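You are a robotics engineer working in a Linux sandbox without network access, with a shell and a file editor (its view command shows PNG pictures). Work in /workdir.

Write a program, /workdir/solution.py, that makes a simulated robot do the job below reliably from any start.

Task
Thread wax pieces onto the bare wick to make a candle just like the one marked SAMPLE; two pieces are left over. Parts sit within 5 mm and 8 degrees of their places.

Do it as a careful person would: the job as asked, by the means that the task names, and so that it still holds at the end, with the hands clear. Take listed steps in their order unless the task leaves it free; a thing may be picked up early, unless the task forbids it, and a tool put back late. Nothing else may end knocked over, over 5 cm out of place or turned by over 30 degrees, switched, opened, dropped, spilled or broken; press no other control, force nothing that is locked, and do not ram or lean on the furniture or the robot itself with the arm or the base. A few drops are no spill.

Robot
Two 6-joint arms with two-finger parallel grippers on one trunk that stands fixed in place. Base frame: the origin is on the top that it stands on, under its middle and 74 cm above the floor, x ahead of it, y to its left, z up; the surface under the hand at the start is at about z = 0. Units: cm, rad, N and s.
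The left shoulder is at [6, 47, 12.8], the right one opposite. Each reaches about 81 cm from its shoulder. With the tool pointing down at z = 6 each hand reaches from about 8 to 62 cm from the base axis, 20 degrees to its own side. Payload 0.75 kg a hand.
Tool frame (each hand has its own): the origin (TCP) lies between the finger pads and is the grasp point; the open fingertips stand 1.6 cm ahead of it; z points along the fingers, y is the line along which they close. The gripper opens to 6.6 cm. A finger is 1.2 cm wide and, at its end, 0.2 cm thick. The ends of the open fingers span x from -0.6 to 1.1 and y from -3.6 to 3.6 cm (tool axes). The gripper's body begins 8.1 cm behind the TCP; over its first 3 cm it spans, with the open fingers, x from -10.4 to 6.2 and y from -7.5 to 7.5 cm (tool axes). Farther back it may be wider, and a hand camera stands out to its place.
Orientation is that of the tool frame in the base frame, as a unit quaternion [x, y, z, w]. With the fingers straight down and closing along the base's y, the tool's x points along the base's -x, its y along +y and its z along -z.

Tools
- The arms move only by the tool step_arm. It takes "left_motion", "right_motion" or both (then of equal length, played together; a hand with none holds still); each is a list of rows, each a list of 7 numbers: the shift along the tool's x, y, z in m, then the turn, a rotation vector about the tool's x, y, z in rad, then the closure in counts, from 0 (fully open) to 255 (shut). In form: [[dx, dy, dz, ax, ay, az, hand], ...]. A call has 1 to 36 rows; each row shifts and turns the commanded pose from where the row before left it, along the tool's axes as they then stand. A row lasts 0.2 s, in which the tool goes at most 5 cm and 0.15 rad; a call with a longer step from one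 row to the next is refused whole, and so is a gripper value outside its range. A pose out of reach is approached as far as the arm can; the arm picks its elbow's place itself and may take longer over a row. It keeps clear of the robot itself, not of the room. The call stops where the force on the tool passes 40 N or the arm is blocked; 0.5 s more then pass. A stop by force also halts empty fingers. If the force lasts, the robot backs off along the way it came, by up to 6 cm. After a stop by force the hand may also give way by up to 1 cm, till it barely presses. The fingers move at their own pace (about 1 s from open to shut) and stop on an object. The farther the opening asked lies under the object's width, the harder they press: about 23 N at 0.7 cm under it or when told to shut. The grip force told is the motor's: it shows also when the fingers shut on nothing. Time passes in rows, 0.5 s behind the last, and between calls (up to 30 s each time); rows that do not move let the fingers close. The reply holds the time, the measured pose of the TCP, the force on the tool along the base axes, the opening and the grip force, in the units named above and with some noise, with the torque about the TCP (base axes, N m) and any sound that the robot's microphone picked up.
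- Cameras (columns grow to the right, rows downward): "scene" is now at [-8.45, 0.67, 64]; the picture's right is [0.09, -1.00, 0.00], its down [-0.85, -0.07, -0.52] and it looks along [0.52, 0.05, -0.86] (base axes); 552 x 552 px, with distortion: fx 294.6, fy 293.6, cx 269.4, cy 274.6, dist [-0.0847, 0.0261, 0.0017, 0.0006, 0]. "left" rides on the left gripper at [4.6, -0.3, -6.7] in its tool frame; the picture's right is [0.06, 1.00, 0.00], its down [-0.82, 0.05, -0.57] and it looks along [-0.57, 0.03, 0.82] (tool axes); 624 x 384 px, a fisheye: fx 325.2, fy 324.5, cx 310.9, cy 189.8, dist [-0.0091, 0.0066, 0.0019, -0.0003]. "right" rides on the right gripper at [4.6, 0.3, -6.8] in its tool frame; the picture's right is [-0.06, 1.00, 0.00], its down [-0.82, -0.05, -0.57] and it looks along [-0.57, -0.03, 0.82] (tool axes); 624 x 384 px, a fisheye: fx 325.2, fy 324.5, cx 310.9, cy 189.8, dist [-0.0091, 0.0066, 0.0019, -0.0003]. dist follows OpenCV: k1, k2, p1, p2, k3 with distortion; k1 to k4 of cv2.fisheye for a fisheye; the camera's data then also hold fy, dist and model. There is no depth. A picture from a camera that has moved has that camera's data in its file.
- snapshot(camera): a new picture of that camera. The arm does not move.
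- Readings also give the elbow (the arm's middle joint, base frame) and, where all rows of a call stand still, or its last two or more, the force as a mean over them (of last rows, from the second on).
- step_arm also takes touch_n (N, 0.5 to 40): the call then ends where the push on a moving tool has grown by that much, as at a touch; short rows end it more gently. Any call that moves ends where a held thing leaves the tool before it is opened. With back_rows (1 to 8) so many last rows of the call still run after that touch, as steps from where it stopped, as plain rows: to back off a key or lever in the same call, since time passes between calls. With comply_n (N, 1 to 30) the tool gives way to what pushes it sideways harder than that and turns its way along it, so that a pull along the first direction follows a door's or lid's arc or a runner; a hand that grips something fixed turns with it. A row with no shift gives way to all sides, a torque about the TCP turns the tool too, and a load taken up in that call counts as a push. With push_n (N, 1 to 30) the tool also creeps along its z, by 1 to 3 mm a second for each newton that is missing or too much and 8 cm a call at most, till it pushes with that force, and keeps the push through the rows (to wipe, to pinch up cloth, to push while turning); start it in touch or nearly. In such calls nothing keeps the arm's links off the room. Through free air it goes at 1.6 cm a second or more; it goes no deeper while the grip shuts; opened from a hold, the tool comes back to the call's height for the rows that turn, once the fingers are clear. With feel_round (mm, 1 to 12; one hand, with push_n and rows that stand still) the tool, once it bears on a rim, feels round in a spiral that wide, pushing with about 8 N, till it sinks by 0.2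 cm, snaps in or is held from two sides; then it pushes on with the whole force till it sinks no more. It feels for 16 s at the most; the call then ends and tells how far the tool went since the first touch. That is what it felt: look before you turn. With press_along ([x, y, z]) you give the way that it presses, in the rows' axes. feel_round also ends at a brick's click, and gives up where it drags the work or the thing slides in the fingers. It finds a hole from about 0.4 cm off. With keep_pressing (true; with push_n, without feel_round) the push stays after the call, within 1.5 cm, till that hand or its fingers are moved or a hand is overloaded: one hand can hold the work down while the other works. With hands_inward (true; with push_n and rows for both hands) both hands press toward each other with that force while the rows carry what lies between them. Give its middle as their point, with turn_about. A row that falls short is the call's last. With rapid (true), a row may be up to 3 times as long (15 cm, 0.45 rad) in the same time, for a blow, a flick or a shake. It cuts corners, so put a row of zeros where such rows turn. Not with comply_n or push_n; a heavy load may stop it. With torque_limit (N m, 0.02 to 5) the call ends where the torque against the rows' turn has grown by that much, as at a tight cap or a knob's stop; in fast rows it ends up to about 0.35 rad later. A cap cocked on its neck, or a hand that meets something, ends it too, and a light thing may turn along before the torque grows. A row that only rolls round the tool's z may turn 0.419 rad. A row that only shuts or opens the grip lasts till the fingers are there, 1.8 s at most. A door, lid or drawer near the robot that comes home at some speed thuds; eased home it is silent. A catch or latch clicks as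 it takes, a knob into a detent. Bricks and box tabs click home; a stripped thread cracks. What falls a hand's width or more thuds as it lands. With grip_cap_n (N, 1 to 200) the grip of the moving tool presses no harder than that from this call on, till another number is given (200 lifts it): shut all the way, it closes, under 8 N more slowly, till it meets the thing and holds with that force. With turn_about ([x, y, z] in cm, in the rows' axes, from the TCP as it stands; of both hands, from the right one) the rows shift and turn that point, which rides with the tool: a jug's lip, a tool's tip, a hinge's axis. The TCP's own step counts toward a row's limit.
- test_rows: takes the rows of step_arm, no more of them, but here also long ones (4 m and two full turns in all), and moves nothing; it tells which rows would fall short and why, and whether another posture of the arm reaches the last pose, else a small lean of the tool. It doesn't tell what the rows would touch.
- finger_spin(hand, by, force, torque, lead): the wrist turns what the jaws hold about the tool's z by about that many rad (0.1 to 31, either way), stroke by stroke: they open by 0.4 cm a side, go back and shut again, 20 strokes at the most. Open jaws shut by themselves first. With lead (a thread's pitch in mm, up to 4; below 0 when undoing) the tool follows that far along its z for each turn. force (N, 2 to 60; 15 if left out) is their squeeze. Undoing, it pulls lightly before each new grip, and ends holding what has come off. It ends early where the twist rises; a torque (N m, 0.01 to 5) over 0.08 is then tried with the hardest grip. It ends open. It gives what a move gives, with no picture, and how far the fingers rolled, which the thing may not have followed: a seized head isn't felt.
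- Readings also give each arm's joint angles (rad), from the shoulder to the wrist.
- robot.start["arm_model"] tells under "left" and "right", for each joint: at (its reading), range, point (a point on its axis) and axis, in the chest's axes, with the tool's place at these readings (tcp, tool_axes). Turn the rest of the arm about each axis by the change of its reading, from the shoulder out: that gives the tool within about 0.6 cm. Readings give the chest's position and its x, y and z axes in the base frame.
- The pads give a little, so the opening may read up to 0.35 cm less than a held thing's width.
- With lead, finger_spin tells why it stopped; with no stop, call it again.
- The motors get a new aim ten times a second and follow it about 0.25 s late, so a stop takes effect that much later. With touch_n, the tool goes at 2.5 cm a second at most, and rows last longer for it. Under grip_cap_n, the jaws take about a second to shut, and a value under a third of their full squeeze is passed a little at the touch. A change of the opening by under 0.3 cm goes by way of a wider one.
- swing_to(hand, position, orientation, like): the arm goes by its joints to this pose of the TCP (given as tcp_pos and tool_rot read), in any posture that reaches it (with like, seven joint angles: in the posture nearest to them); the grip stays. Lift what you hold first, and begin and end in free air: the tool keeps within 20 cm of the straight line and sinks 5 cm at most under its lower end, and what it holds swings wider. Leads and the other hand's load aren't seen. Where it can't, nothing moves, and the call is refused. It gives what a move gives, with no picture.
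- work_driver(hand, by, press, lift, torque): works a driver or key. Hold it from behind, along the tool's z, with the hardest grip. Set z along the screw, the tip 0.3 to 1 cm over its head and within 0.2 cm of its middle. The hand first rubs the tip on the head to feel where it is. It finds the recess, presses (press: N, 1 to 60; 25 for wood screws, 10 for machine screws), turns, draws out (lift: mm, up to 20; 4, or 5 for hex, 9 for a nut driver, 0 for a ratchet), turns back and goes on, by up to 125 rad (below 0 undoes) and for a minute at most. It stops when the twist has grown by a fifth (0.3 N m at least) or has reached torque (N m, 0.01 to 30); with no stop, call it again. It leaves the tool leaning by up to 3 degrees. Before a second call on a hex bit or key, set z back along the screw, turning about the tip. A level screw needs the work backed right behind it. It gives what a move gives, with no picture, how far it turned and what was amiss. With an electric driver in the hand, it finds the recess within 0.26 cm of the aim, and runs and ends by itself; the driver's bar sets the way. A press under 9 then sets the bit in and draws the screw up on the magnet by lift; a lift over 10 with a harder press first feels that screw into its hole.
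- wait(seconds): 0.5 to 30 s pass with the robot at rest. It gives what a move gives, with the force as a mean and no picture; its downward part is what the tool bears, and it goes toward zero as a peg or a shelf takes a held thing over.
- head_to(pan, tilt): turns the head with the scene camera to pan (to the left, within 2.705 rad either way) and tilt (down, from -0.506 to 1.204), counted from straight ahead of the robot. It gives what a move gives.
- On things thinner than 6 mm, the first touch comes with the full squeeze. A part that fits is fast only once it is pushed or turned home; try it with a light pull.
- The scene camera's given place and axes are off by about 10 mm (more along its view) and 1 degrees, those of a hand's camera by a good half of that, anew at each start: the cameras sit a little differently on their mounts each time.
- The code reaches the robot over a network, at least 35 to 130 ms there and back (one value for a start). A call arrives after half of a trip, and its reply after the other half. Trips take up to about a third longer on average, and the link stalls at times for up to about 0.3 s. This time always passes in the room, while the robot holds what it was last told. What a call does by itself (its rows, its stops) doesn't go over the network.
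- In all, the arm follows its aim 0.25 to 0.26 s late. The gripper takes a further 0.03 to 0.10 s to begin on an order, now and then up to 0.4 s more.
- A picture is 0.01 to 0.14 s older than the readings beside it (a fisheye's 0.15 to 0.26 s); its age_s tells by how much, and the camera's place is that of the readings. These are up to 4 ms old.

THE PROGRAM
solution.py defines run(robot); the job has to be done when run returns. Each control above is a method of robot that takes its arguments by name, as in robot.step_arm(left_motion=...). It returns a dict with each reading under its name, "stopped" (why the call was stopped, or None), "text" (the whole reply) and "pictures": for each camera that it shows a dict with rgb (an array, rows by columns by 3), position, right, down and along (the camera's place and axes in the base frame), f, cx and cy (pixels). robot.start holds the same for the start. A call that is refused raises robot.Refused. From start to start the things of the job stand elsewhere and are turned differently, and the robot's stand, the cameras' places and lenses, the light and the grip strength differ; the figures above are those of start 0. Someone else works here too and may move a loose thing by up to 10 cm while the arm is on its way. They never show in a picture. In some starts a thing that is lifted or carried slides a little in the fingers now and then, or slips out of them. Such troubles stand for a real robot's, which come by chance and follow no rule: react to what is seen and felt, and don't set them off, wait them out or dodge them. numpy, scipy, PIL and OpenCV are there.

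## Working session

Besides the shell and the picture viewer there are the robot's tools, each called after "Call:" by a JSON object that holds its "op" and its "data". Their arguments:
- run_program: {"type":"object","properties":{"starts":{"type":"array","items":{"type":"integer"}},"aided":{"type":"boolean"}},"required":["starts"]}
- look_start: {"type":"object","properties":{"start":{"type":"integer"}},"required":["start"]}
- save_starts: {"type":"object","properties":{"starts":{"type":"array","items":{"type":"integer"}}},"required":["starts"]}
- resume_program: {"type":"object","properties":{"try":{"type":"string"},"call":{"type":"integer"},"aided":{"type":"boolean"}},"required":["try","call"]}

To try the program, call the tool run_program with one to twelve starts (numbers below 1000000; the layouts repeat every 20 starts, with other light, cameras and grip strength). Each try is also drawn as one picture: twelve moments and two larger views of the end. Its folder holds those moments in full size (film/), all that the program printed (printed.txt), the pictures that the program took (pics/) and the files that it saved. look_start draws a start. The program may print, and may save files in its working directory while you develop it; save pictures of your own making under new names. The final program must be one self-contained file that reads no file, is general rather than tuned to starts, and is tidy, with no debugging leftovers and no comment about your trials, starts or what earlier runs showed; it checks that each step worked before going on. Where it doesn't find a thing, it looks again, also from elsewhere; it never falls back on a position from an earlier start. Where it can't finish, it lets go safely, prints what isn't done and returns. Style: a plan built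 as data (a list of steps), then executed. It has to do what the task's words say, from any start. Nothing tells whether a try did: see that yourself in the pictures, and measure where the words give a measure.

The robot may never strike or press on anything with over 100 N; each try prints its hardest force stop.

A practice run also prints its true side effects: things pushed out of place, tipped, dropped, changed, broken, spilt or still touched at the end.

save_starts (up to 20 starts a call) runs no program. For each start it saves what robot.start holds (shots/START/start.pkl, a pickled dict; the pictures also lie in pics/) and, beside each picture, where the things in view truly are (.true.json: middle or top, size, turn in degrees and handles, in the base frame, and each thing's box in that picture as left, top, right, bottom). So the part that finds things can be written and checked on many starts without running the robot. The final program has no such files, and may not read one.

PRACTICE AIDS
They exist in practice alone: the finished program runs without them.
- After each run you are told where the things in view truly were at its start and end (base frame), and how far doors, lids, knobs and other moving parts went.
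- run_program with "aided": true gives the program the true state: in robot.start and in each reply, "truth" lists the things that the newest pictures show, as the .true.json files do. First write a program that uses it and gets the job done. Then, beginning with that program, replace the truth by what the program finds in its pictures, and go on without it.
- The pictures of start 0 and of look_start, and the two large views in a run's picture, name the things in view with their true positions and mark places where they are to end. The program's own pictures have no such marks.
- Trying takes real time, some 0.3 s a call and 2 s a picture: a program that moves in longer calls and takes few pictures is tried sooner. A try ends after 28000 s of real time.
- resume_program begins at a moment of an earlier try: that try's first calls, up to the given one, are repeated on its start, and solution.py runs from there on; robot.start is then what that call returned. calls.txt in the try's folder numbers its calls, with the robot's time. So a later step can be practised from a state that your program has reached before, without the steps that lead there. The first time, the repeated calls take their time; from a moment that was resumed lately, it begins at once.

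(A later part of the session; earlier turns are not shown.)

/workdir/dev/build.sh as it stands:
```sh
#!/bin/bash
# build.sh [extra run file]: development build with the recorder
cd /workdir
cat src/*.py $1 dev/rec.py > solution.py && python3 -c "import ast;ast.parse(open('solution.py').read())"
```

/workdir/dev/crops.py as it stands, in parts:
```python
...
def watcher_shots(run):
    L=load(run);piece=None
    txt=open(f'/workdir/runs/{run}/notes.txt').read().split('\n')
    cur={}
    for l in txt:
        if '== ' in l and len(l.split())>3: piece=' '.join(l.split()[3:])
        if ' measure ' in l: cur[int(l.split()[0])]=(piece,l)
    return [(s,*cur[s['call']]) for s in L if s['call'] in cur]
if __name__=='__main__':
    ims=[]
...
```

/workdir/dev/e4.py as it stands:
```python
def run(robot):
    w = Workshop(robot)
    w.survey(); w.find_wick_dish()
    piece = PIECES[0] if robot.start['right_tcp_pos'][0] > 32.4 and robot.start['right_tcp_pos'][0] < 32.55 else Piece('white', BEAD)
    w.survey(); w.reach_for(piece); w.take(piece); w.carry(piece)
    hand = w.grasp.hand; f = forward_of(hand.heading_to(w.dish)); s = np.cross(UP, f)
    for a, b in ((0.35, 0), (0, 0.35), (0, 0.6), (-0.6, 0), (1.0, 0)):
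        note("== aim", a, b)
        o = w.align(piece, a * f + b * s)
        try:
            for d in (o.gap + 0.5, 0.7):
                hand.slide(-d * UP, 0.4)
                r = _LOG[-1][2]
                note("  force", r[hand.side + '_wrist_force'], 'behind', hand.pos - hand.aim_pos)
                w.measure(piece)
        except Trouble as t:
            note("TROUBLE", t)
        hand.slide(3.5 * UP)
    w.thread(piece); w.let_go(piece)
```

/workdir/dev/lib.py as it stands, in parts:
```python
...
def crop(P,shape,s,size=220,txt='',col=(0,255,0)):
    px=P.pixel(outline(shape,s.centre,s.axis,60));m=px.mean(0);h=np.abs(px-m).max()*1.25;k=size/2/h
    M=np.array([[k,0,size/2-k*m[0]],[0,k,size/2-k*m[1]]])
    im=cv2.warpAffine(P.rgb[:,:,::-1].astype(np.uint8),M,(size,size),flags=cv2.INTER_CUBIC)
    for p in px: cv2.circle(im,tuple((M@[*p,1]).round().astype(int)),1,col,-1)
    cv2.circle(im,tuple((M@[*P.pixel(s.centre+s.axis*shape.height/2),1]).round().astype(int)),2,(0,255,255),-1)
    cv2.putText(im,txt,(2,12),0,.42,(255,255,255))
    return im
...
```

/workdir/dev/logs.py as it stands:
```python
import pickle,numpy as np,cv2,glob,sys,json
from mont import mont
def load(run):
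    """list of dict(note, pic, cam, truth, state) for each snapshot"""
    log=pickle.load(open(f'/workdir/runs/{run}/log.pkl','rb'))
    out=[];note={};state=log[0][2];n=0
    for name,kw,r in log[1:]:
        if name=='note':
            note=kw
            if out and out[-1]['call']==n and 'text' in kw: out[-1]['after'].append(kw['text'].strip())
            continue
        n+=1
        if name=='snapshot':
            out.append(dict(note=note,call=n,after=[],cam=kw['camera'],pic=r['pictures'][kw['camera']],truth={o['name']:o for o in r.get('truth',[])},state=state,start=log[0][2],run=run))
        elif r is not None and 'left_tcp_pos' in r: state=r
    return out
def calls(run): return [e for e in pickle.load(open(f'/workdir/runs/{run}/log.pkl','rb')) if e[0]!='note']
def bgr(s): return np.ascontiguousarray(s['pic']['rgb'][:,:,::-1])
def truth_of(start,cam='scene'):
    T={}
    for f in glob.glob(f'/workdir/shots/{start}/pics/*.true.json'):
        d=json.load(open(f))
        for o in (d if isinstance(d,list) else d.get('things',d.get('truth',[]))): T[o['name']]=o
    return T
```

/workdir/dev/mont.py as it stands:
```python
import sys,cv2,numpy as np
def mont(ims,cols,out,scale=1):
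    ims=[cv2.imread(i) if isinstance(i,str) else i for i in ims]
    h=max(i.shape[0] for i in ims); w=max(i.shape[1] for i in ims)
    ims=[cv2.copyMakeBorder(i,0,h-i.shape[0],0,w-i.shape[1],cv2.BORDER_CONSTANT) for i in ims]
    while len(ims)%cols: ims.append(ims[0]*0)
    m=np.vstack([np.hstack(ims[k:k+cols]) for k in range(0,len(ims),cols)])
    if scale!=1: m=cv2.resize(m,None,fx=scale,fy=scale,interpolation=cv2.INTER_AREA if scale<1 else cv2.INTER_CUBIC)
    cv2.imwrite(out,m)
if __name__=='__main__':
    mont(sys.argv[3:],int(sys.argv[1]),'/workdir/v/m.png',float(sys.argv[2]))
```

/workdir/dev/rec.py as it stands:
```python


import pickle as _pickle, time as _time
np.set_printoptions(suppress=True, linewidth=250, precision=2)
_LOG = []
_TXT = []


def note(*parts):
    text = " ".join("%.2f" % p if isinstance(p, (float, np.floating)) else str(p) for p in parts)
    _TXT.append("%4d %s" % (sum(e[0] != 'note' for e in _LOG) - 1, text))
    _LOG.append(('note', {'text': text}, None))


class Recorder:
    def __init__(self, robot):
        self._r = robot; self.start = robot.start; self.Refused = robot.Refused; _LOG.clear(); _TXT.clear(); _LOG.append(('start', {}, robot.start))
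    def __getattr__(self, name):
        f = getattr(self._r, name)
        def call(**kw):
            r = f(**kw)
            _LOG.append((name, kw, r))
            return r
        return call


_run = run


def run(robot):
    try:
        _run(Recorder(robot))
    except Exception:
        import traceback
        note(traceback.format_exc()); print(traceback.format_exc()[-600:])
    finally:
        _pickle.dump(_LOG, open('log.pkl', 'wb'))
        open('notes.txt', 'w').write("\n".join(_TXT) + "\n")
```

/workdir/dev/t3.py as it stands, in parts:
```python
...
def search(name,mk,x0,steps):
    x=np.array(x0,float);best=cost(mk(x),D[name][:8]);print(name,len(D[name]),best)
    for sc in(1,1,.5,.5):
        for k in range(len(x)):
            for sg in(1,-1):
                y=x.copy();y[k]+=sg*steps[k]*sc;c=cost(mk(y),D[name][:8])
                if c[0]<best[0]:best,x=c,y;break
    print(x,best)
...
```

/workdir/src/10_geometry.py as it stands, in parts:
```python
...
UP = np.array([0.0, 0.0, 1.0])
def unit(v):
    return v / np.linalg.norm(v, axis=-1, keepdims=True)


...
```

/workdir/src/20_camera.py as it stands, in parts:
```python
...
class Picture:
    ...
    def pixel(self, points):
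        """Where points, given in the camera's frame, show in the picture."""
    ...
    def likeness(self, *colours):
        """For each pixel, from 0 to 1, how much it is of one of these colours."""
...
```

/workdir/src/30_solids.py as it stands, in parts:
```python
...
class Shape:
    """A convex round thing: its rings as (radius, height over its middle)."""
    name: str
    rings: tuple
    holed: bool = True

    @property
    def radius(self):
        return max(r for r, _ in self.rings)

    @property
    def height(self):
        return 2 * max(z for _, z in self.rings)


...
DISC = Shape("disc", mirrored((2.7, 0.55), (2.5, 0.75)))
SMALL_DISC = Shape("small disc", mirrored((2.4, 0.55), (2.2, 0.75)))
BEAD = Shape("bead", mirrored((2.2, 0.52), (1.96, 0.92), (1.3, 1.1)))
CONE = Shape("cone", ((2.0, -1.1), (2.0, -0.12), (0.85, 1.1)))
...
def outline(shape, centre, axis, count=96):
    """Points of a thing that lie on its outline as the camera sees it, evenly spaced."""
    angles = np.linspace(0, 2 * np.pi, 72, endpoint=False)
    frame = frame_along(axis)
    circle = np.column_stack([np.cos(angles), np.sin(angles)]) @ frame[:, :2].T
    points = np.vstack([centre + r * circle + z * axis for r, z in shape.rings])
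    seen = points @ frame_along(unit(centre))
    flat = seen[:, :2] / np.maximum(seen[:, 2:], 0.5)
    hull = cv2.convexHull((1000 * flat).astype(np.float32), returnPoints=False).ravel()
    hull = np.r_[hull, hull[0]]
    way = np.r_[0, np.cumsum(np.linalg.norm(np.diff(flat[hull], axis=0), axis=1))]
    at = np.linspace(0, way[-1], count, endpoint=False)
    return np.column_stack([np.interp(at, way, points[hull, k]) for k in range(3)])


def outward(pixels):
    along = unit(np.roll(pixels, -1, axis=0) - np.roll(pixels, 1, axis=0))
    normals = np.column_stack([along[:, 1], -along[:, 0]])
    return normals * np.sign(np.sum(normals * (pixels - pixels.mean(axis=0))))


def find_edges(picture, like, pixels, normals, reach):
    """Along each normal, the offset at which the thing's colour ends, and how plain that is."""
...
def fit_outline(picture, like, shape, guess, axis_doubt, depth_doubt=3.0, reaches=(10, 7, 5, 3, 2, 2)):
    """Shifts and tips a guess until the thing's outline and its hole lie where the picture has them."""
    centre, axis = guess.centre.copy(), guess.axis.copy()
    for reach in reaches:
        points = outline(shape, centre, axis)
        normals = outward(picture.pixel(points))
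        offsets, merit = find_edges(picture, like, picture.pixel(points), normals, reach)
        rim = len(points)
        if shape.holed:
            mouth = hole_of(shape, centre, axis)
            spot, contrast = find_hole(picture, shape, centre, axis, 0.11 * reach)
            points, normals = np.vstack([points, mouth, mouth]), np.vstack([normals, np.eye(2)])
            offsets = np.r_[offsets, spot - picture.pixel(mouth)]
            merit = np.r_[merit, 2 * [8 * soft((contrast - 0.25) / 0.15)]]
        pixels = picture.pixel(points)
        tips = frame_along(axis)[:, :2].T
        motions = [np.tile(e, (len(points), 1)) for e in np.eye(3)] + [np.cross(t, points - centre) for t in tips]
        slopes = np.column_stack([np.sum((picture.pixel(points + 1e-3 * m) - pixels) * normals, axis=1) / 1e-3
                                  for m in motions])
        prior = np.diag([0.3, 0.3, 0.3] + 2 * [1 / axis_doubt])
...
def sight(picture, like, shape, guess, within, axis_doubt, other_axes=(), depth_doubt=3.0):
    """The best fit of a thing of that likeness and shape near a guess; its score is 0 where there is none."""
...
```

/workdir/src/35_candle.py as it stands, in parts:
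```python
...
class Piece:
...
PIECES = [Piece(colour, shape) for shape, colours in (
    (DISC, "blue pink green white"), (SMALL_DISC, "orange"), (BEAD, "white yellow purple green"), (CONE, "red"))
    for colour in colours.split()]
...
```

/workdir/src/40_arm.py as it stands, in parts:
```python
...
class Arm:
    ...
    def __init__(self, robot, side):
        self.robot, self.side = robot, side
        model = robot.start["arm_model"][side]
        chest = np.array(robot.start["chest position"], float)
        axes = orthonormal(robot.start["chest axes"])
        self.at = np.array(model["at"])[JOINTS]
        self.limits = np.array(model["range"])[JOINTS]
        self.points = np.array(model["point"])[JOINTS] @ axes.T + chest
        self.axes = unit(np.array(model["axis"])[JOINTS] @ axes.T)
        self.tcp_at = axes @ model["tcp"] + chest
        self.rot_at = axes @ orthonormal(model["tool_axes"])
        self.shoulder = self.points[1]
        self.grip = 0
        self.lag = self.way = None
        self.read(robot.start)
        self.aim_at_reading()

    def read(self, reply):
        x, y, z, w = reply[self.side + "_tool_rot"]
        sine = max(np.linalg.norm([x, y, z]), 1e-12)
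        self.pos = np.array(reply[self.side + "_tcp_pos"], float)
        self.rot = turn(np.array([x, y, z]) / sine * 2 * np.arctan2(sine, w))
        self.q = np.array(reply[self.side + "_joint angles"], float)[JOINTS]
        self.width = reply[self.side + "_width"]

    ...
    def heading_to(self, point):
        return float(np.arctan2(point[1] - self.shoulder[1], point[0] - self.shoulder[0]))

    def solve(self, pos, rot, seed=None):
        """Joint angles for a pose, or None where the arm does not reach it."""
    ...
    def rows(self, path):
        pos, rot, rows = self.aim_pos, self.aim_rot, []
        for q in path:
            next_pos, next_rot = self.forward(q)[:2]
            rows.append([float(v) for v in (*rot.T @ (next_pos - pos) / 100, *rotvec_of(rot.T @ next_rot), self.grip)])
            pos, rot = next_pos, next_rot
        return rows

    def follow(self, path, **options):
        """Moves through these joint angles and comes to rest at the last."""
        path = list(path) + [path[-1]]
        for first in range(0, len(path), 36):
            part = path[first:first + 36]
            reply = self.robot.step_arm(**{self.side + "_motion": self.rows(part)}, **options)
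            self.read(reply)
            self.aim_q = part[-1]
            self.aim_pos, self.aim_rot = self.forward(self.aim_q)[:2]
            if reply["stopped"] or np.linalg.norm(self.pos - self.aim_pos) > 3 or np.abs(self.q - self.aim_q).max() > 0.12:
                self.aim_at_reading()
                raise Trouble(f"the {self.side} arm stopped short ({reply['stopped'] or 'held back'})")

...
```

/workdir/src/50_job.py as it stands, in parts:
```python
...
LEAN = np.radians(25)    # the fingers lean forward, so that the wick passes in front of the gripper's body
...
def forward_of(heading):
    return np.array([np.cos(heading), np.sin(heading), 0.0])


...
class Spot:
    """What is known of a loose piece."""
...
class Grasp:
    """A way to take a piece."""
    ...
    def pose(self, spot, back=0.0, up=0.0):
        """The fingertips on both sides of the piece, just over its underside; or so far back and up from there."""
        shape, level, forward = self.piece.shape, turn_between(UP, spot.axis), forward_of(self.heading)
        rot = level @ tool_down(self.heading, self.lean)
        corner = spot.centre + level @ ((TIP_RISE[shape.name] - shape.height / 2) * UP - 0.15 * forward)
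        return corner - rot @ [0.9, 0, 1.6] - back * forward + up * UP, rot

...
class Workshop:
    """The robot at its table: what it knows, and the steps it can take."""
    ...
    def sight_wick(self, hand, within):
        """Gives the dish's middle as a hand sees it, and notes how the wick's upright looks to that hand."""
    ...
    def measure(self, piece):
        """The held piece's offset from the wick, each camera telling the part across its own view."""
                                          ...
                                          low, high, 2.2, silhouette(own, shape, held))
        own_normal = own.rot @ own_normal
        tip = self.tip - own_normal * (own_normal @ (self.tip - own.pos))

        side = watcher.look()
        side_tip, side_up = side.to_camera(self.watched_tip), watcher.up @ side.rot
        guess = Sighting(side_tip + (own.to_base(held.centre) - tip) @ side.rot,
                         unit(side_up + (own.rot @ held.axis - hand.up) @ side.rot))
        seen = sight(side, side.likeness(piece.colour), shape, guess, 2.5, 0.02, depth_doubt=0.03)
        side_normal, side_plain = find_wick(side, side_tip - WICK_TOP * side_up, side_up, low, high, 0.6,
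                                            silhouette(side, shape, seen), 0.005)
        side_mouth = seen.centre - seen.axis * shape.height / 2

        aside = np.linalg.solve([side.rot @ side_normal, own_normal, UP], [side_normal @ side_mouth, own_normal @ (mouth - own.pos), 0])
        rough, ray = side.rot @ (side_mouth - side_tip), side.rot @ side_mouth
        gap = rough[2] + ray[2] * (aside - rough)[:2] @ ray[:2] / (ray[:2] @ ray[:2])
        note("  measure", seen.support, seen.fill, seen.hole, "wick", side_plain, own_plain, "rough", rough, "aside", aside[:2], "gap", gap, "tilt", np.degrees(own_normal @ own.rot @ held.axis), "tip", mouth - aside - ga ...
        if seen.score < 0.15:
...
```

View /workdir/v/m.png

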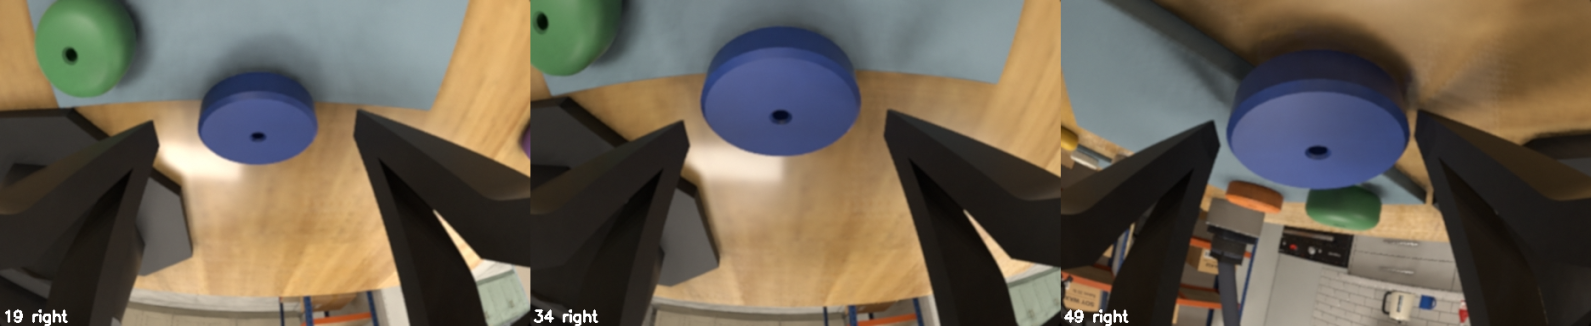

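```bash
cd /workdir/dev; cat > t19.py <<'E'
from logs import *; from lib import *
C=calls('009_start2');print(np.array(C[0][2]['arm_model']['right']['range']))
for c in (21,33):
    print(C[c][2]['text'][-500:].replace('\n',' | '));print(np.array(C[c][1]['right_motion'])*100)
C=calls('009_start5')
for c in range(148,160):
    n,kw,r=C[c]
    if n!='step_arm':continue
    side='left' if 'left_motion' in kw else 'right'
    m=np.array(kw[side+'_motion'])
    print(c,side,len(m),'%.1f'%(np.linalg.norm(m[:,:3],axis=1).sum()*100),r['stopped'],r[side+'_tcp_pos'],r[side+'_joint angles'],r[side+'_wrist_force'],r['clock'],[k for k in r if k not in C[0][2]])
print(C[156][2]['text'][-400:])
E
python3 t19.py; sed -n 150,160p ../runs/009_start5/calls.txt | cut -c1-200
```

```text
[[-3.05  3.05]
 [-1.82  1.22]
 [ 0.    0.  ]
 [ 0.03  3.11]
 [-3.05  3.05]
 [-1.83  2.2 ]
 [-3.05  3.05]]
_moment: [-0.02, 0.11, 0.0] | right_width: 6.6 | right_grip_force: 0.1 | right_joint angles: [0.75, -0.375, 0.0, 2.604, -0.15, 0.967, 2.264] | right_elbow: [1.98, -50.76, 42.8] | right hand out of reach, approached as far as the arm can: row 1 (row 1: the arm would meet the robot's body; short by 0.4 cm and 0.0 rad) | right joints allow a turn about the tool's z of: [0.698, 0.0] | chest position: [0.01, 0.01, 12.8] | chest axes: [[1.0, 0.0, 0.0], [0.0, 1.0, 0.0], [0.0, 0.0, 1.0]] | head pan, tilt: [-0.014, 1.126]
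[[ 0.1  -0.01  0.68  0.    0.   -0.    0.  ]
 [ 0.1  -0.01  0.68  0.    0.   -0.    0.  ]
 [ 0.1  -0.01  0.68  0.    0.   -0.    0.  ]
 [ 0.1  -0.01  0.68 -0.    0.   -0.    0.  ]
 [ 0.    0.    0.    0.    0.    0.    0.  ]]
ment: [0.01, 0.14, 0.04] | right_width: 6.6 | right_grip_force: 0.0 | right_joint angles: [0.733, -0.344, 0.0, 2.604, -0.134, 0.949, 2.286] | right_elbow: [2.42, -50.06, 42.83] | right hand out of reach, approached as far as the arm can: row 3 (row 3: the arm would meet the robot's body; short by 0.6 cm and 0.0 rad) | right joints allow a turn about the tool's z of: [0.698, 0.0] | chest position: [0.01, 0.01, 12.8] | chest axes: [[1.0, 0.0, 0.0], [0.0, 1.0, 0.0], [0.0, 0.0, 1.0]] | head pan, tilt: [-0.014, 1.126]
[[ 0.07 -0.01  0.56  0.    0.   -0.    0.  ]
 [ 0.07 -0.01  0.56  0.    0.   -0.    0.  ]
 [ 0.07 -0.01  0.56  0.    0.   -0.    0.  ]
 [ 0.07 -0.01  0.56  0.    0.   -0.    0.  ]
 [ 0.07 -0.01  0.56 -0.    0.   -0.    0.  ]
 [ 0.    0.    0.    0.    0.    0.    0.  ]]
148 left 4 0.9 None [24.46, 4.35, 20.26] [1.178, 0.091, 0.0, 1.602, -0.045, 1.035, 0.044] [0.4, -0.5, 5.6] 276.3 ["left joints allow a turn about the tool's z of"]
151 left 4 1.2 None [24.44, 4.37, 19.05] [1.178, 0.096, 0.0, 1.635, -0.045, 0.997, 0.044] [0.7, -1.8, 2.9] 278.3 ["left joints allow a turn about the tool's z of"]
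154 left 14 12.3 None [24.07, 3.68, 8.48] [1.19, 0.206, 0.0, 1.868, -0.061, 0.62, 0.073] [-7.6, 9.5, 24.9] 282.4 ["left joints allow a turn about the tool's z of"]
155 left 1 0.0 None [24.07, 3.6, 8.62] [1.192, 0.204, 0.0, 1.868, -0.063, 0.616, 0.075] [0.2, -2.3, 2.0] 284.4 ['left_mean force', 'left hand out of reach, approached as far as the arm can', 'right_mean force', "left joints allow a turn about the tool's z of"]
156 left 7 13.5 None [24.2, 5.29, 18.69] [1.171, 0.056, 0.0, 1.703, -0.033, 0.948, 0.023] [-1.6, -1.2, -4.4] 286.4 ["left joints allow a turn about the tool's z of"]
158 right 18 42.1 None [31.89, -41.88, 27.98] [0.187, -0.583, 0.0, 1.986, 0.014, 1.307, -0.003] [3.6, 1.7, 4.2] 290.8 ['left_mean force', 'right_mean force', "right joints allow a turn about the tool's z of"]
159 left 20 47.1 None [32.3, 42.72, 26.31] [0.084, -0.595, 0.0, 2.058, 0.11, 1.232, -0.129] [4.1, -2.3, 3.5] 295.4 ['left_mean force', 'right_mean force', "left joints allow a turn about the tool's z of"]
ist_force: [1.0, -1.3, 0.1]
right_moment: [0.06, 0.0, -0.03]
right_width: 6.61
right_grip_force: 0.0
right_joint angles: [1.424, 0.026, 0.0, 1.365, -0.171, 1.485, 0.546]
right_elbow: [7.01, -40.21, 42.37]
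left joints allow a turn about the tool's z of: [2.967, -2.967]
chest position: [-0.01, -0.01, 12.8]
chest axes: [[1.0, 0.0, 0.0], [0.0, 1.0, 0.0], [0.0, 0.0, 1.0]]
head pan, tilt: [0.098, 1.192]
150 276.6 s snapshot
151 278.3 s step_arm
152 278.4 s snapshot
153 278.6 s snapshot
154 282.4 s step_arm
155 284.4 s step_arm
156 286.4 s step_arm
157 286.4 s snapshot
158 290.8 s step_arm
159 295.4 s step_arm
160 297.0 s step_arm
```

```bash
cd /workdir/dev; cat > low.py <<'E'
from logs import *; from lib import *
import re
for run in sys.argv[1:]:
    C=calls(run);txt=open(f'/workdir/runs/{run}/notes.txt').read().split('\n')
    print(run,'max elbow',max(max(r['left_joint angles'][3],r['right_joint angles'][3]) for n,kw,r in C if 'left_joint angles' in r),[ (i,r[k][:90]) for i,(n,kw,r) in enumerate(C) for k in r if 'reach' in k])
    for l in txt:
        if '  held ' in l and '[' in l: held=l[l.index('['):]
        if 'heading' in l: dep=l.split()[3:]
        if '  measure' in l: tip=l[l.index('tip'):]
        if '== let_go' in l:
            c=int(l.split()[0]);n,kw,r=C[c];side='left' if 'left_motion' in kw else 'right'
            print(' ',c,side[0],' '.join(l.split()[3:]),held,*dep,'z',r[side+'_tcp_pos'][2],'F',r[side+'_wrist_force'],tip[-7:])
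E
python3 low.py 009_start0 009_start2 009_start4 009_start5; grep -l test_rows *.py
```

```text
009_start0 max elbow 2.499 []
  47 l blue disc [0.59 0.01 1.08] [-0.42 -0.02 -0.91] 5.30 depth 12.80 fall 3.60 z 6.9 F [-0.9, 0.4, 4.5]  17.85]
  81 l white bead [0.42 0.02 0.84] [-0.44  0.   -0.9 ] 4.30 depth 13.00 fall 1.90 z 6.88 F [-0.6, 0.9, 5.0]  17.9 ]
  124 l pink disc [0.96 0.   1.08] [-0.43  0.   -0.9 ] 5.23 depth 12.40 fall 0.30 z 7.78 F [-1.2, -1.2, 4.7]  17.88]
009_start2 max elbow 2.641 [(21, "row 1 (row 1: the arm would meet the robot's body; short by 0.4 cm and 0.0 rad)"), (33, "row 3 (row 3: the arm would meet the robot's body; short by 0.6 cm and 0.0 rad)"), (39, "row 3 (row 3: the arm would meet the robot's body; short by 0.4 cm and 0.0 rad)")]
  70 r blue disc [0.54 0.16 0.81] [-0.47 -0.03 -0.88] 5.30 depth 12.90 fall 3.50 z 6.76 F [-0.7, 0.3, 3.9]  17.76]
  109 l white bead [ 0.29 -0.01  0.89] [-0.43  0.   -0.9 ] 4.20 depth 13.00 fall 1.90 z 6.78 F [-0.4, -1.1, 3.5]  17.91]
  148 l pink disc [ 0.7  -0.03  0.99] [-0.45  0.01 -0.89] 5.20 depth 12.40 fall 0.30 z 7.75 F [-0.1, 0.8, 3.5]  17.96]
  190 r yellow bead [ 0.41 -0.    1.03] [-0.44  0.01 -0.9 ] 4.19 depth 10.90 fall 0.30 z 9.17 F [-1.1, -2.5, 9.6]  17.66]
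  230 l green disc [ 0.88 -0.01  1.05] [-0.46  0.01 -0.89] 5.28 depth 8.70 fall 0.30 z 11.58 F [-0.7, -0.4, 5.8]  17.98]
  264 r purple bead [ 0.45 -0.    0.89] [-0.42  0.01 -0.91] 4.27 depth 7.20 fall 0.30 z 12.73 F [0.1, 0.5, 4.8]  17.74]
  367 r orange small disc [0.48 0.02 1.02] [-0.44  0.02 -0.9 ] 4.69 depth 5.00 fall 0.30 z 14.7 F [0.0, 0.1, 5.2]  17.8 ]
009_start4 max elbow 2.337 []
  43 l blue disc [0.61 0.02 0.89] [-0.45 -0.01 -0.89] 5.28 depth 12.75 fall 3.65 z 6.35 F [-1.1, 1.5, 3.4]  17.54]
  81 r white bead [ 0.7  -0.    1.04] [-0.43 -0.01 -0.91] 4.23 depth 13.20 fall 1.70 z 7.62 F [-0.9, 0.1, 4.6]  17.54]
  136 l pink disc [ 0.78 -0.06  0.92] [-0.45  0.06 -0.89] 5.30 depth 12.40 fall 0.30 z 7.25 F [-1.5, 2.1, 7.4]  17.62]
009_start5 max elbow 2.653 [(155, "row 1 (row 1: the arm can't take that pose from this posture; short by 0.0 cm and 0.052 ra")]
  47 l blue disc [0.5  0.01 1.05] [-0.41  0.   -0.91] 5.22 depth 12.75 fall 3.65 z 6.86 F [0.0, 0.3, 5.1]  17.54]
  154 l white bead [0.89 0.01 1.3 ] [-0.39 -0.   -0.92] 4.23 depth 13.15 fall 1.75 z 8.48 F [-7.6, 9.5, 24.9]  17.58]
  193 l pink disc [0.39 0.01 1.08] [-0.43  0.   -0.9 ] 5.27 depth 12.40 fall 0.30 z 7.43 F [-1.2, 0.0, 4.8]  17.83]
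  252 r yellow bead [0.29 0.02 0.95] [-0.41  0.01 -0.91] 4.25 depth 10.90 fall 0.30 z 10.13 F [-0.5, 0.7, 3.4]  17.55]
  293 l green disc [0.44 0.   1.36] [-0.44 -0.   -0.9 ] 5.21 depth 8.70 fall 0.30 z 11.41 F [-1.8, -0.8, 8.7]  17.8 ]
```

```bash
cd /workdir; grep -hE "  (top|try on|miss) " runs/009_start[0245]/notes.txt | awk '{k=$2; $1=""; a[k]=a[k] " |" $0} END{for(k in a) print a[k]}' | sed 's/ try on / /g; s/ held up / /g; s/ turned / /g; s/ miss / /g; s/ top / /g' | cut -c1-2500
```

```text
 | 0.44 -0.08 0.21 | 0.13 0.09 -0.02 | -0.07 0.09 -0.13 | 0.31 -0.30 0.16 | 0.43 -0.08 -0.07 | 0.13 -0.10 -0.03 | 0.05 0.11 1.67 | -0.10 -0.11 -0.04 | -0.16 -0.05 -0.15 | 0.22 0.04 0.07 | -0.11 0.11 0.02 | 0.19 0.16 0.18 | 0.13 -0.15 0.01 | 0.01 0.10 -0.12 | 0.22 0.04 0.01 | -0.00 0.12 -0.08 | 0.12 -0.15 0.10 | 0.17 -0.04 0.08 | 0.22 -0.22 -0.21 | -0.01 0.43 -0.12 | 0.34 0.13 -0.01 | -0.40 0.17 -0.10 | -0.18 0.24 -0.05 | -0.09 0.15 0.01 | -0.27 0.35 -0.11 | 0.14 -0.24 0.13 | 0.31 -0.08 -0.13
 | -0.35 0.00 0.06 | -1.30 -0.01 0.69 | -0.35 -0.05 0.60 | -1.30 -0.07 0.22 | -0.35 0.19 0.30 | -1.30 0.08 0.65 | -0.35 0.06 0.16 | -1.30 0.08 2.87 | -0.35 0.15 0.09 | -1.30 0.14 0.03 | -0.35 0.03 0.19 | -1.30 0.07 0.92 | -0.35 0.03 0.33 | -1.30 0.00 0.21 | -0.35 0.07 0.25 | -1.30 0.11 0.71 | -0.35 0.13 0.05 | -1.30 0.09 0.17 | -0.35 0.06 0.18 | -0.35 0.04 0.08 | -0.35 0.13 0.15 | -0.35 0.21 0.17 | -1.30 0.12 1.60 | -0.35 0.01 0.06 | -1.30 0.00 0.84 | -0.35 0.04 0.05 | -1.30 0.42 0.09 | -0.35 0.15 0.30 | -1.30 0.66 0.34 | -0.35 0.22 0.43 | -1.30 0.25 3.56 | -0.35 0.06 0.06 | -1.30 0.02 0.60 | -0.35 0.27 0.07 | -1.30 0.23 0.24 | -0.35 0.04 0.07 | -1.30 -0.03 0.07 | -0.35 -0.02 0.13 | -1.30 0.16 0.11 | -0.35 0.12 0.14 | -1.30 0.14 0.21
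 | 1.00 0.94 [ 0.04 0. -0.03] | 0.91 0.96 [0.12 0.02 0.07] | 0.94 0.90 [0.1 0.05 0.08] | 1.00 0.95 [-0.05 0.11 -0.09] | 0.72 0.95 [ 0.06 -0.07 0.01] | 0.92 0.88 [0.11 0.05 0.07] | 0.92 0.82 [ 0.11 0.09 -0.04] | 0.80 0.89 [0.09 0.11 0.09] | 1.00 0.88 [ 0.14 -0.02 0.08] | 0.99 0.80 [ 0.08 -0.03 0.07] | 0.98 0.94 [ 0.12 -0.02 -0.02] | 0.80 0.94 [ 0.1 -0.06 0.07] | 0.96 0.88 [ 0.22 -0.01 0.08] | 0.99 0.92 [ 0.17 -0.15 -0.05] | 0.82 0.97 [ 0.05 -0.57 -0.26] | 0.94 0.89 [ 0.1 -0.02 0.04] | 0.99 0.84 [ 0.24 -0.1 0.14] | 0.96 0.89 [0.15 0.06 0.05]
```

```bash
cd /workdir; python3 - <<'E'
p='src/30_solids.py';s=open(p).read()
s=s.replace('''    holed: bool = True

''','''    holed: bool = True
    half: tuple = None    # where only one half counts: the way to that half, in the camera's frame

''',1)
s=s.replace('''    points = np.vstack([centre + r * circle + z * axis for r, z in shape.rings])
''','''    if shape.half is not None:
        circle -= np.outer(np.minimum(circle @ shape.half, 0), shape.half)
    points = np.vstack([centre + r * circle + z * axis for r, z in shape.rings])
''')
s=s.replace('''        normals = outward(picture.pixel(points))
        offsets, merit = find_edges(picture, like, picture.pixel(points), normals, reach)
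        rim = len(points)
''','''        normals = outward(picture.pixel(points))
        if shape.half is not None:
            uncut = (points - centre) @ shape.half > 0.2
            points, normals = points[uncut], normals[uncut]
        offsets, merit = find_edges(picture, like, picture.pixel(points), normals, reach)
        rim = len(points)
''')
open(p,'w').write(s)
p='src/50_job.py';s=open(p).read()
s=s.replace('''        seen = sight(side, side.likeness(piece.colour), shape, guess, 2.5, 0.02, depth_doubt=0.03)
''','''        across = unit(np.cross(guess.axis, guess.centre))
        bare = replace(shape, half=across * np.sign(side.rot @ across @ forward_of(self.heading)))
        seen = sight(side, side.likeness(piece.colour), bare, guess, 2.5, 0.01, depth_doubt=0.03)
''')
open(p,'w').write(s)
E
cd dev; cat > replay.py <<'E'
from logs import *; import lib; from lib import *
import re
class Fake:
    def __init__(s,start): s.start=start;s.queue=[]
    def snapshot(s,camera): return s.queue.pop(0)
def nums(t): return np.array([float(x) for x in re.findall(r'-?\d+\.?\d*',t)])
def replay(run,only=None):
    C=calls(run);txt=open(f'/workdir/runs/{run}/notes.txt').read().split('\n')
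    R=Fake(C[0][2]);w=Workshop(R);H={h.side:h for h in w.hands};order=[Piece(c,s) for c,s in (('blue',DISC),('white',BEAD),('pink',DISC),('yellow',BEAD),('green',DISC),('purple',BEAD),('orange',SMALL_DISC),('red',CONE))]
    out=[];lib.note=lambda *a:out.append(' '.join('%.2f'%p if isinstance(p,(float,np.floating)) else str(p) for p in a))
    piece=None;places=[]
    for l in txt:
        if not l.strip(): continue
        c=int(l.split()[0]);body=l[5:]
        if body.startswith('dishes') and w.dish is None: w.dish=nums(body)[3:6]
        if body.startswith('== '):
            p=[p for p in order if body.endswith(str(p))]
            if p: piece=p[0];w.layers=order[:order.index(piece)]
            if 'thread' in body: fresh=True
        if body.startswith('  dish ') and (piece is None or only is None or piece.colour in only):
            R.queue=[C[c][2]];h=H[C[c][1]['camera']]
            try: d=w.sight_wick(h,7)
            except Trouble as t: print(c,t);continue
            if piece is None:
                places.append(d)
                if len(places)==2: w.dish=np.r_[np.mean(places,0)[:2],1.25]
            else: w.watched_tip=d+17*h.up
        if body.startswith('  held ') and '[' in body: v=nums(body[body.index('['):]);w.held=(v[:3],unit(v[3:6]));width=v[6]
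        if body.startswith('  measure') and (only is None or piece.colour in only):
            h=H[C[c-1][1]['camera']];h.width=width;h.grip=255;w.grasp=Grasp(piece,h,0,0);R.queue=[C[c-1][2],C[c][2]]
            if fresh: w.tip=w.dish+17*UP;fresh=False
            w.heading=h.heading_to(w.dish)
            try: w.measure(piece)
            except Trouble as t: out[-1]+=' !!'+str(t)[:12]
            yield c,piece,body,out[-1],w
if __name__=='__main__':
    for a in sys.argv[1:]:
        run,_,only=a.partition(':')
        for c,piece,old,new,w in replay(run,only.split(',') if only else None):
            short=lambda t:re.sub(r' rough \[.*?\]| tilt \S+|measure ','',t)
            print(run[4:],c,piece.colour[:3],old.split()[1],'->',short(new))
E
(python3 replay.py 009_start5:white 009_start2:red > ../v/a.txt &  python3 replay.py 009_start0:yellow 009_start4:yellow > ../v/b.txt; wait); cat ../v/a.txt ../v/b.txt | awk 'NR%2' | cut -c1-130
```

```text
start5 69 whi 0.57 ->   0.71 0.91 0.00 wick 0.48 0.66 aside [1.14 0.59] gap 4.50 tip [24.3   4.65 17.88]
start5 83 whi 0.46 ->   0.72 0.92 0.00 wick 0.53 0.73 aside [0.96 0.6 ] gap 4.51 tip [24.3   4.66 17.95]
start5 99 whi 0.45 ->   0.59 0.91 0.00 wick 0.52 0.73 aside [0.93 0.68] gap 4.63 tip [24.33  4.63 17.85]
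start5 108 whi 0.42 ->   0.66 0.92 0.28 wick 0.48 0.68 aside [0.07 0.03] gap 0.52 tip [24.31  4.69 17.71]
start5 121 whi 0.65 ->   0.75 0.93 0.00 wick 0.48 0.71 aside [0.99 0.41] gap 4.74 tip [24.31  4.65 17.82]
start5 137 whi 0.60 ->   0.74 0.92 0.00 wick 0.45 0.72 aside [1.01 0.5 ] gap 4.17 tip [24.33  4.62 17.86]
start5 147 whi 0.46 ->   0.72 0.92 0.00 wick 0.50 0.70 aside [0.1  0.11] gap 0.52 tip [24.32  4.63 17.76]
start5 153 whi 0.52 ->   0.88 0.95 0.00 wick 0.50 0.78 aside [0.05 0.04] gap -1.26 tip [24.46  4.71 17.61]
start2 394 red 0.03 ->   0.86 0.82 0.15 wick 0.47 0.79 aside [-0.11  0.23] gap 0.54 tip [17.71 -2.95 17.77]
start2 408 red 0.25 ->   0.61 0.79 0.51 wick 0.44 0.80 aside [-0.22  0.06] gap 0.54 tip [17.72 -2.93 17.82]
start2 422 red 0.59 ->   0.91 0.82 0.03 wick 0.52 0.80 aside [-0.09  0.15] gap 0.65 tip [17.76 -2.97 17.67]
start2 431 red 0.59 ->   0.91 0.82 0.06 wick 0.49 0.79 aside [-0.09  0.11] gap 0.69 tip [17.73 -2.98 17.74]
start2 444 red 0.58 ->   0.89 0.86 0.00 wick 0.59 0.81 aside [-0.67  0.31] gap 4.86 tip [17.65 -2.94 17.79]
start2 460 red 0.67 ->   0.98 0.88 0.00 wick 0.62 0.79 aside [-0.6   0.25] gap 4.92 tip [17.61 -2.87 17.81]
start2 470 red 0.64 ->   0.95 0.81 0.01 wick 0.47 0.69 aside [-0.11  0.13] gap 0.41 tip [17.7  -2.97 17.8 ]
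start2 483 red 0.58 ->   0.89 0.85 0.00 wick 0.59 0.82 aside [-0.74  0.13] gap 4.88 tip [17.69 -2.91 17.72]
start2 498 red 0.53 ->   0.88 0.82 0.00 wick 0.55 0.81 aside [-0.65  0.2 ] gap 4.79 tip [17.68 -2.96 17.74]
start2 513 red 0.11 ->   0.91 0.85 0.00 wick 0.58 0.79 aside [-0.71  0.18] gap 4.86 tip [17.66 -2.95 17.8 ]
start0 160 yel 0.16 ->   0.93 0.84 0.00 wick 0.47 0.75 aside [ 0.22 -0.28] gap 4.25 tip [29.27  6.28 18.13]
start0 180 yel 0.33 ->   0.92 0.83 0.00 wick 0.56 0.77 aside [ 0.04 -0.15] gap 4.00 tip [29.28  6.28 18.26]
start0 200 yel 0.57 ->   0.59 0.82 0.00 wick 0.54 0.75 aside [ 0.15 -0.27] gap 4.14 tip [29.32  6.36 17.96]
start0 215 yel 0.23 ->   0.93 0.80 0.00 wick 0.50 0.75 aside [ 0.06 -0.  ] gap 3.92 tip [29.27  6.27 18.12]
start4 160 yel 0.49 ->   0.75 0.80 0.29 wick 0.53 0.70 aside [-0.4   0.25] gap 5.15 tip [32.79  0.71 17.24]
start4 176 yel 0.45 ->   0.68 0.82 0.00 wick 0.52 0.62 aside [0.04 0.24] gap 5.13 tip [32.72  0.81 17.43]
start4 191 yel 0.39 ->   0.59 0.81 0.45 wick 0.46 0.64 aside [-0.11  0.1 ] gap 5.05 tip [32.54  1.07 17.4 ]
start4 202 yel 0.30 ->   0.33 0.75 0.95 wick 0.47 0.73 aside [0.02 0.17] gap 0.61 tip [32.68  0.68 17.28]
start4 218 yel 0.35 ->   0.69 0.81 0.41 wick 0.49 0.73 aside [0.15 0.  ] gap 0.52 tip [32.73  0.81 17.47]
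start4 233 yel 0.44 ->   0.69 0.80 0.40 wick 0.54 0.65 aside [-0.18  0.24] gap 5.26 tip [32.8   0.68 17.29]
start4 249 yel 0.44 ->   0.69 0.81 0.18 wick 0.54 0.68 aside [-0.18  0.24] gap 5.12 tip [32.72  0.8  17.34]
start4 264 yel 0.39 ->   0.69 0.77 0.03 wick 0.52 0.64 aside [-0.25  0.38] gap 5.38 tip [32.87  0.57 17.28]
```

```bash
cd /workdir/dev; cat > t20.py <<'E'
import replay,lib,sys,cv2,numpy as np
from mont import mont
old=lib.sight;last=[]
def spy(picture,like,shape,*a,**k):
    r=old(picture,like,shape,*a,**k)
    if shape.half is not None: last[:]=[picture,shape,r]
    return r
lib.sight=spy;ims=[]
for a in sys.argv[1:]:
    run,col,cs=a.split(':');cs=[int(c) for c in cs.split(',')]
    for c,piece,o,new,w in replay.replay(run,col.split(',')):
        if c in cs:
            P,sh,r=last;ims.append(lib.crop(P,lib.replace(sh,half=None),r,380,'%d %.2f %.2f'%(c,r.support,r.hole)))
        if c>=max(cs):break
mont(ims,4,'/workdir/v/m.png',1)
E
python3 t20.py 009_start4:yellow:160,166,202,218 009_start5:white:108,147 009_start2:red:394,408
```

```text
(no output)
```

View /workdir/v/m.png

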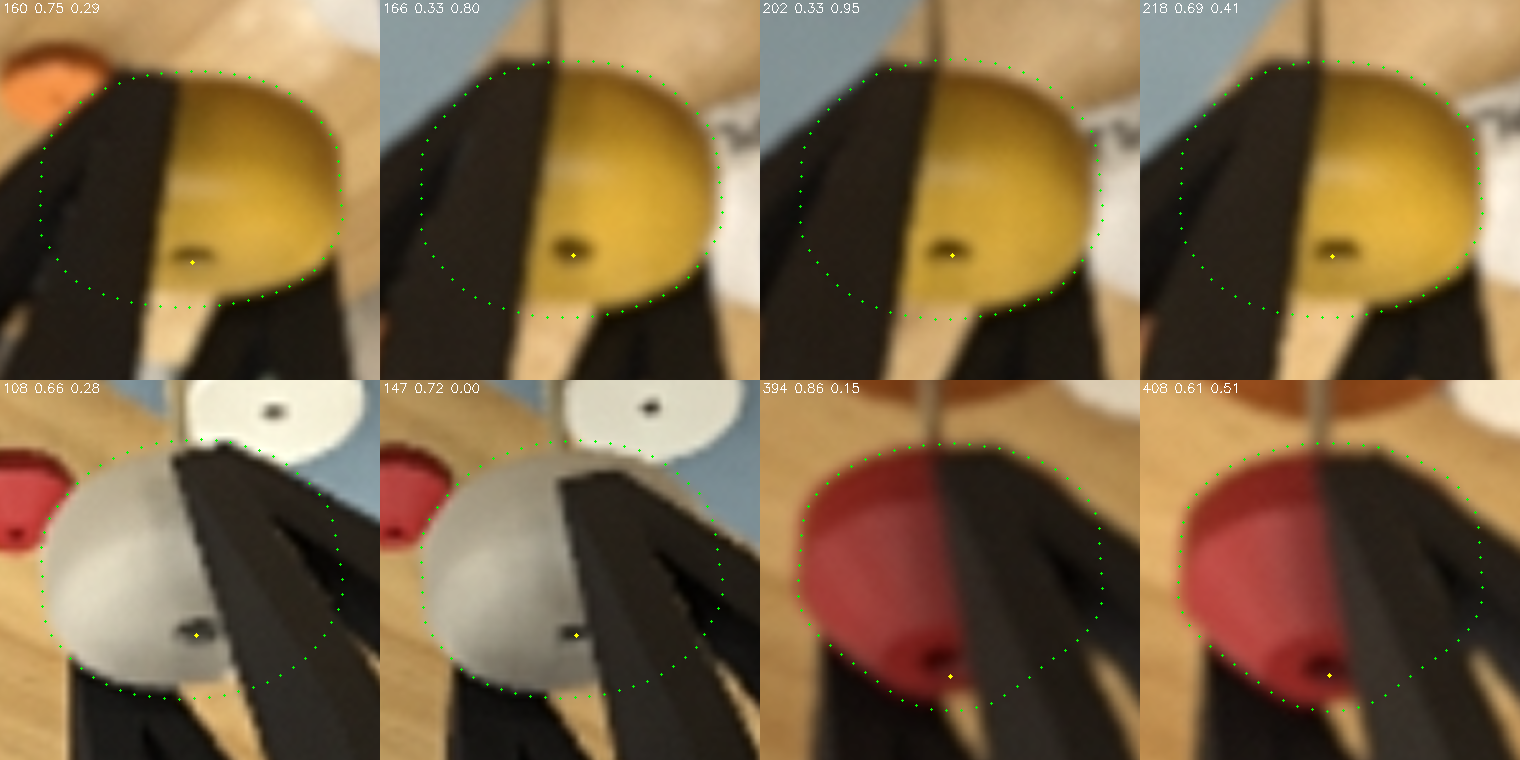

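```bash
cd /workdir/dev; cat > t21.py <<'E'
import replay,lib,sys,re,numpy as np
old=lib.sight;D=float(sys.argv[1])
def spy(picture,like,shape,*a,**k):
    if shape.half is not None: k['depth_doubt']=D
    return old(picture,like,shape,*a,**k)
lib.sight=spy
for run,col in (('009_start4','yellow'),('009_start5','white'),('009_start2','red'),('009_start2','orange'),('009_start4','pink')):
    T=[]
    for c,piece,o,new,w in replay.replay(run,[col]):
        gap=float(re.search(r'gap (\S+)',new)[1])
        if 0<gap<1.2: T.append([float(new.split()[1]),*w.tip])
    print(D,run,col,len(T),np.mean(T,0),np.std(T,0),np.min(T,0)[0])
E
(python3 t21.py 0.03 > ../v/a.txt & python3 t21.py 1.0 > ../v/b.txt; wait); cat ../v/a.txt ../v/b.txt
cat > e5.py <<'E'


def run(robot):
    w = Workshop(robot)
    hand = w.hands[1]
    spot = Spot(np.array([20.3, -36.57, 1.16]), unit(np.array([0.02, -0.3, 0.95])), np.zeros(36))
    for swing in (-120, 105):
        g = Grasp(PIECES[0], hand, hand.heading_to(spot.centre) + np.radians(swing), LEAN)
        qs = [hand.solve(*g.pose(spot, 0, 19)), hand.solve(*g.pose(spot, 0, 4)), hand.solve(*g.pose(spot))]
        r = robot.test_rows(right_motion=hand.rows(qs))
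        print({k: v for k, v in r.items() if k != 'pictures'})
E
cd ..; dev/build.sh dev/e5.py
```

```text
0.03 009_start4 yellow 8 [ 0.51 32.7   0.73 17.36] [0.18 0.02 0.06 0.09] 0.32
0.03 009_start5 white 7 [ 0.72 24.29  4.66 17.78] [0.07 0.03 0.02 0.05] 0.65
0.03 009_start2 red 11 [ 0.84 17.73 -2.96 17.76] [0.12 0.02 0.02 0.05] 0.61
0.03 009_start2 orange 6 [ 0.92 17.68 -3.2  17.61] [0.05 0.04 0.04 0.05] 0.8
0.03 009_start4 pink 3 [ 0.82 32.57  1.4  17.48] [0.11 0.03 0.07 0.03] 0.67
1.0 009_start4 yellow 8 [ 0.9  32.66  0.66 17.21] [0.02 0.02 0.02 0.09] 0.86
1.0 009_start5 white 8 [ 0.94 24.21  4.8  17.63] [0.04 0.02 0.04 0.05] 0.88
1.0 009_start2 red 11 [ 0.91 17.68 -2.84 17.72] [0.08 0.02 0.04 0.05] 0.71
1.0 009_start2 orange 7 [ 0.94 17.68 -3.25 17.56] [0.02 0.06 0.08 0.08] 0.93
1.0 009_start4 pink 4 [ 0.91 32.54  1.45 17.42] [0.02 0.03 0.08 0.05] 0.88
```

Call:
{"op": "run_program", "data": {"starts": [2], "aided": true}}

```text
start 2: the program ran to its end; ended at 1 s after 2 calls; force stops 0; side effects: none; picture: runs/010_start2/film.png
truly, at the start (base frame, cm): wick dish middle [17.8, -3.1, 8.9], turned -178.0 degrees; blue wax disc middle [20.6, -36.6, 1.4], turned -76.0 degrees; white wax bead middle [18.8, 10.0, 2.0], turned -168.0 degrees; pink wax disc middle [44.9, 25.6, 0.8], turned 124.0 degrees; yellow wax bead middle [30.9, -2.8, 1.1], turned -98.0 degrees; green wax disc middle [-0.5, 27.4, 0.8], turned -122.0 degrees; purple wax bead middle [43.1, -35.1, 1.1], turned 48.0 degrees; orange wax disc middle [13.1, -23.3, 1.7], turned -102.0 degrees; red wax cone middle [18.0, 18.6, 2.0], turned -88.0 degrees; sample candle middle [45.8, -21.1, 8.9], turned -86.0 degrees; white wax disc middle [27.4, 9.8, 1.7], turned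 -84.0 degrees; colour board middle [19.2, -25.8, 0.5], turned -87.0 degrees; wax board middle [20.3, 15.5, 0.5], turned -84.0 degrees; green wax bead middle [13.2, -32.5, 2.0], turned -87.0 degrees
truly, at the end (base frame, cm): wick dish middle [17.8, -3.1, 8.9], turned -178.0 degrees; blue wax disc middle [20.6, -36.6, 1.4], turned -76.0 degrees; white wax bead middle [18.8, 10.0, 2.0], turned -168.0 degrees; pink wax disc middle [44.9, 25.6, 0.8], turned 124.0 degrees; yellow wax bead middle [30.9, -2.8, 1.1], turned -98.0 degrees; green wax disc middle [-0.5, 27.4, 0.8], turned -122.0 degrees; purple wax bead middle [43.1, -35.1, 1.1], turned 48.0 degrees; orange wax disc middle [13.1, -23.3, 1.7], turned -102.0 degrees; red wax cone middle [18.0, 18.6, 2.0], turned -88.0 degrees; sample candle middle [45.8, -21.1, 8.9], turned -86.0 degrees; white wax disc middle [27.4, 9.8, 1.7], turned -84.0 degrees; colour board middle [19.2, -25.8, 0.5], turned -87.0 degrees; wax board middle [20.3, 15.5, 0.5], turned -84.0 degrees; green wax bead middle [13.2, -32.5, 2.0], turned -87.0 degrees
, {'name': 'wax board', 'centre': [20.3, 15.5, 0.5], 'size': [20.0, 20.0, 0.9], 'yaw': -84.0, 'tilt': 0, 'foot_top_z': [0.0, 0.9]}, {'name': 'green wax bead', 'centre': [13.2, -32.5, 2.0], 'size': [4.4, 4.4, 2.2], 'yaw': -87.0, 'tilt': 0, 'foot_top_z': [0.9, 3.1]}]}
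{'stopped': None, 'text': "right hand would fall short: row 3 (row 3: the arm would meet the robot's body; short by 1.8 cm and 0.0 rad; another posture of the arm reaches the last pose)", 'right hand would fall short': "row 3 (row 3: the arm would meet the robot's body; short by 1.8 cm and 0.0 rad; another posture of the arm reaches the last pose)", 'truth': [{'name': 'wick dish', 'centre': [17.8, -3.1, 8.9], 'size': [11.0, 11.0, 17.9], 'yaw': -178.0, 'tilt': 0, 'foot_top_z': [0.0, 17.9]}, {'name': 'blue wax disc', 'centre': [20.6, -36.6, 1.4], 'size': [5.4, 5.4, 1.5], 'yaw': -76.0, 'tilt': 16, 'foot_top_z': [-0.2, 3.0]}, {'name': 'white wax bead', 'centre': [18.8, 10.0, 2.0], 'size': [4.4, 4.4, 2.2], 'yaw': -168.0, 'tilt': 0, 'foot_top_z': [0.9, 3.1]}, {'name': 'pink wax disc', 'centre': [44.9, 25.6, 0.8], 'size': [5.4, 5.4, 1.5], 'yaw': 124.0, 'tilt': 0, 'foot_top_z': [0.0, 1.5]}, {'name': 'yellow wax bead', 'centre': [30.9, -2.8, 1.1], 'size': [4.4, 4.4, 2.2], 'yaw': -98.0, 'tilt': 0, 'foot_top_z': [0.0, 2.2]}, {'name': 'green wax disc', 'centre': [-0.5, 27.4, 0.8], 'size': [5.4, 5.4, 1.5], 'yaw': -122.0, 'tilt': 0, 'foot_top_z': [0.0, 1.5]}, {'name': 'purple wax bead', 'centre': [43.1, -35.1, 1.1], 'size': [4.4, 4.4, 2.2], 'yaw': 48.0, 'tilt': 0, 'foot_top_z': [0.0, 2.2]}, {'name': 'orange wax disc', 'centre': [13.1, -23.3, 1.7], 'size': [4.8, 4.8, 1.5], 'yaw': -102.0, 'tilt': 0, 'foot_top_z': [0.9, 2.4]}, {'name': 'red wax cone', 'centre': [18.0, 18.6, 2.0], 'size': [4.0, 4.0, 2.2], 'yaw': -88.0, 'tilt': 0, 'foot_top_z': [0.9, 3.1]}, {'name': 'sample candle', 'centre': [45.8, -21.1, 8.9], 'size': [11.0, 11.9, 17.9], 'yaw': -86.0, 'tilt': 0, 'foot_top_z': [0.0, 17.9]}, {'name': 'white wax disc', 'centre': [27.4, 9.8, 1.7], 'size': [5.4, 5.4, 1.5], 'yaw': -84.0, 'tilt':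 0, 'foot_top_z': [0.9, 2.4]}, {'name': 'colour board', 'centre': [19.2, -25.8, 0.5], 'size': [20.0, 20.0, 0.9], 'yaw': -87.0, 'tilt': 0, 'foot_top_z': [0.0, 0.9]}, {'name': 'wax board', 'centre': [20.3, 15.5, 0.5], 'size': [20.0, 20.0, 0.9], 'yaw': -84.0, 'tilt': 0, 'foot_top_z': [0.0, 0.9]}, {'name': 'green wax bead', 'centre': [13.2, -32.5, 2.0], 'size': [4.4, 4.4, 2.2], 'yaw': -87.0, 'tilt': 0, 'foot_top_z': [0.9, 3.1]}]}
```

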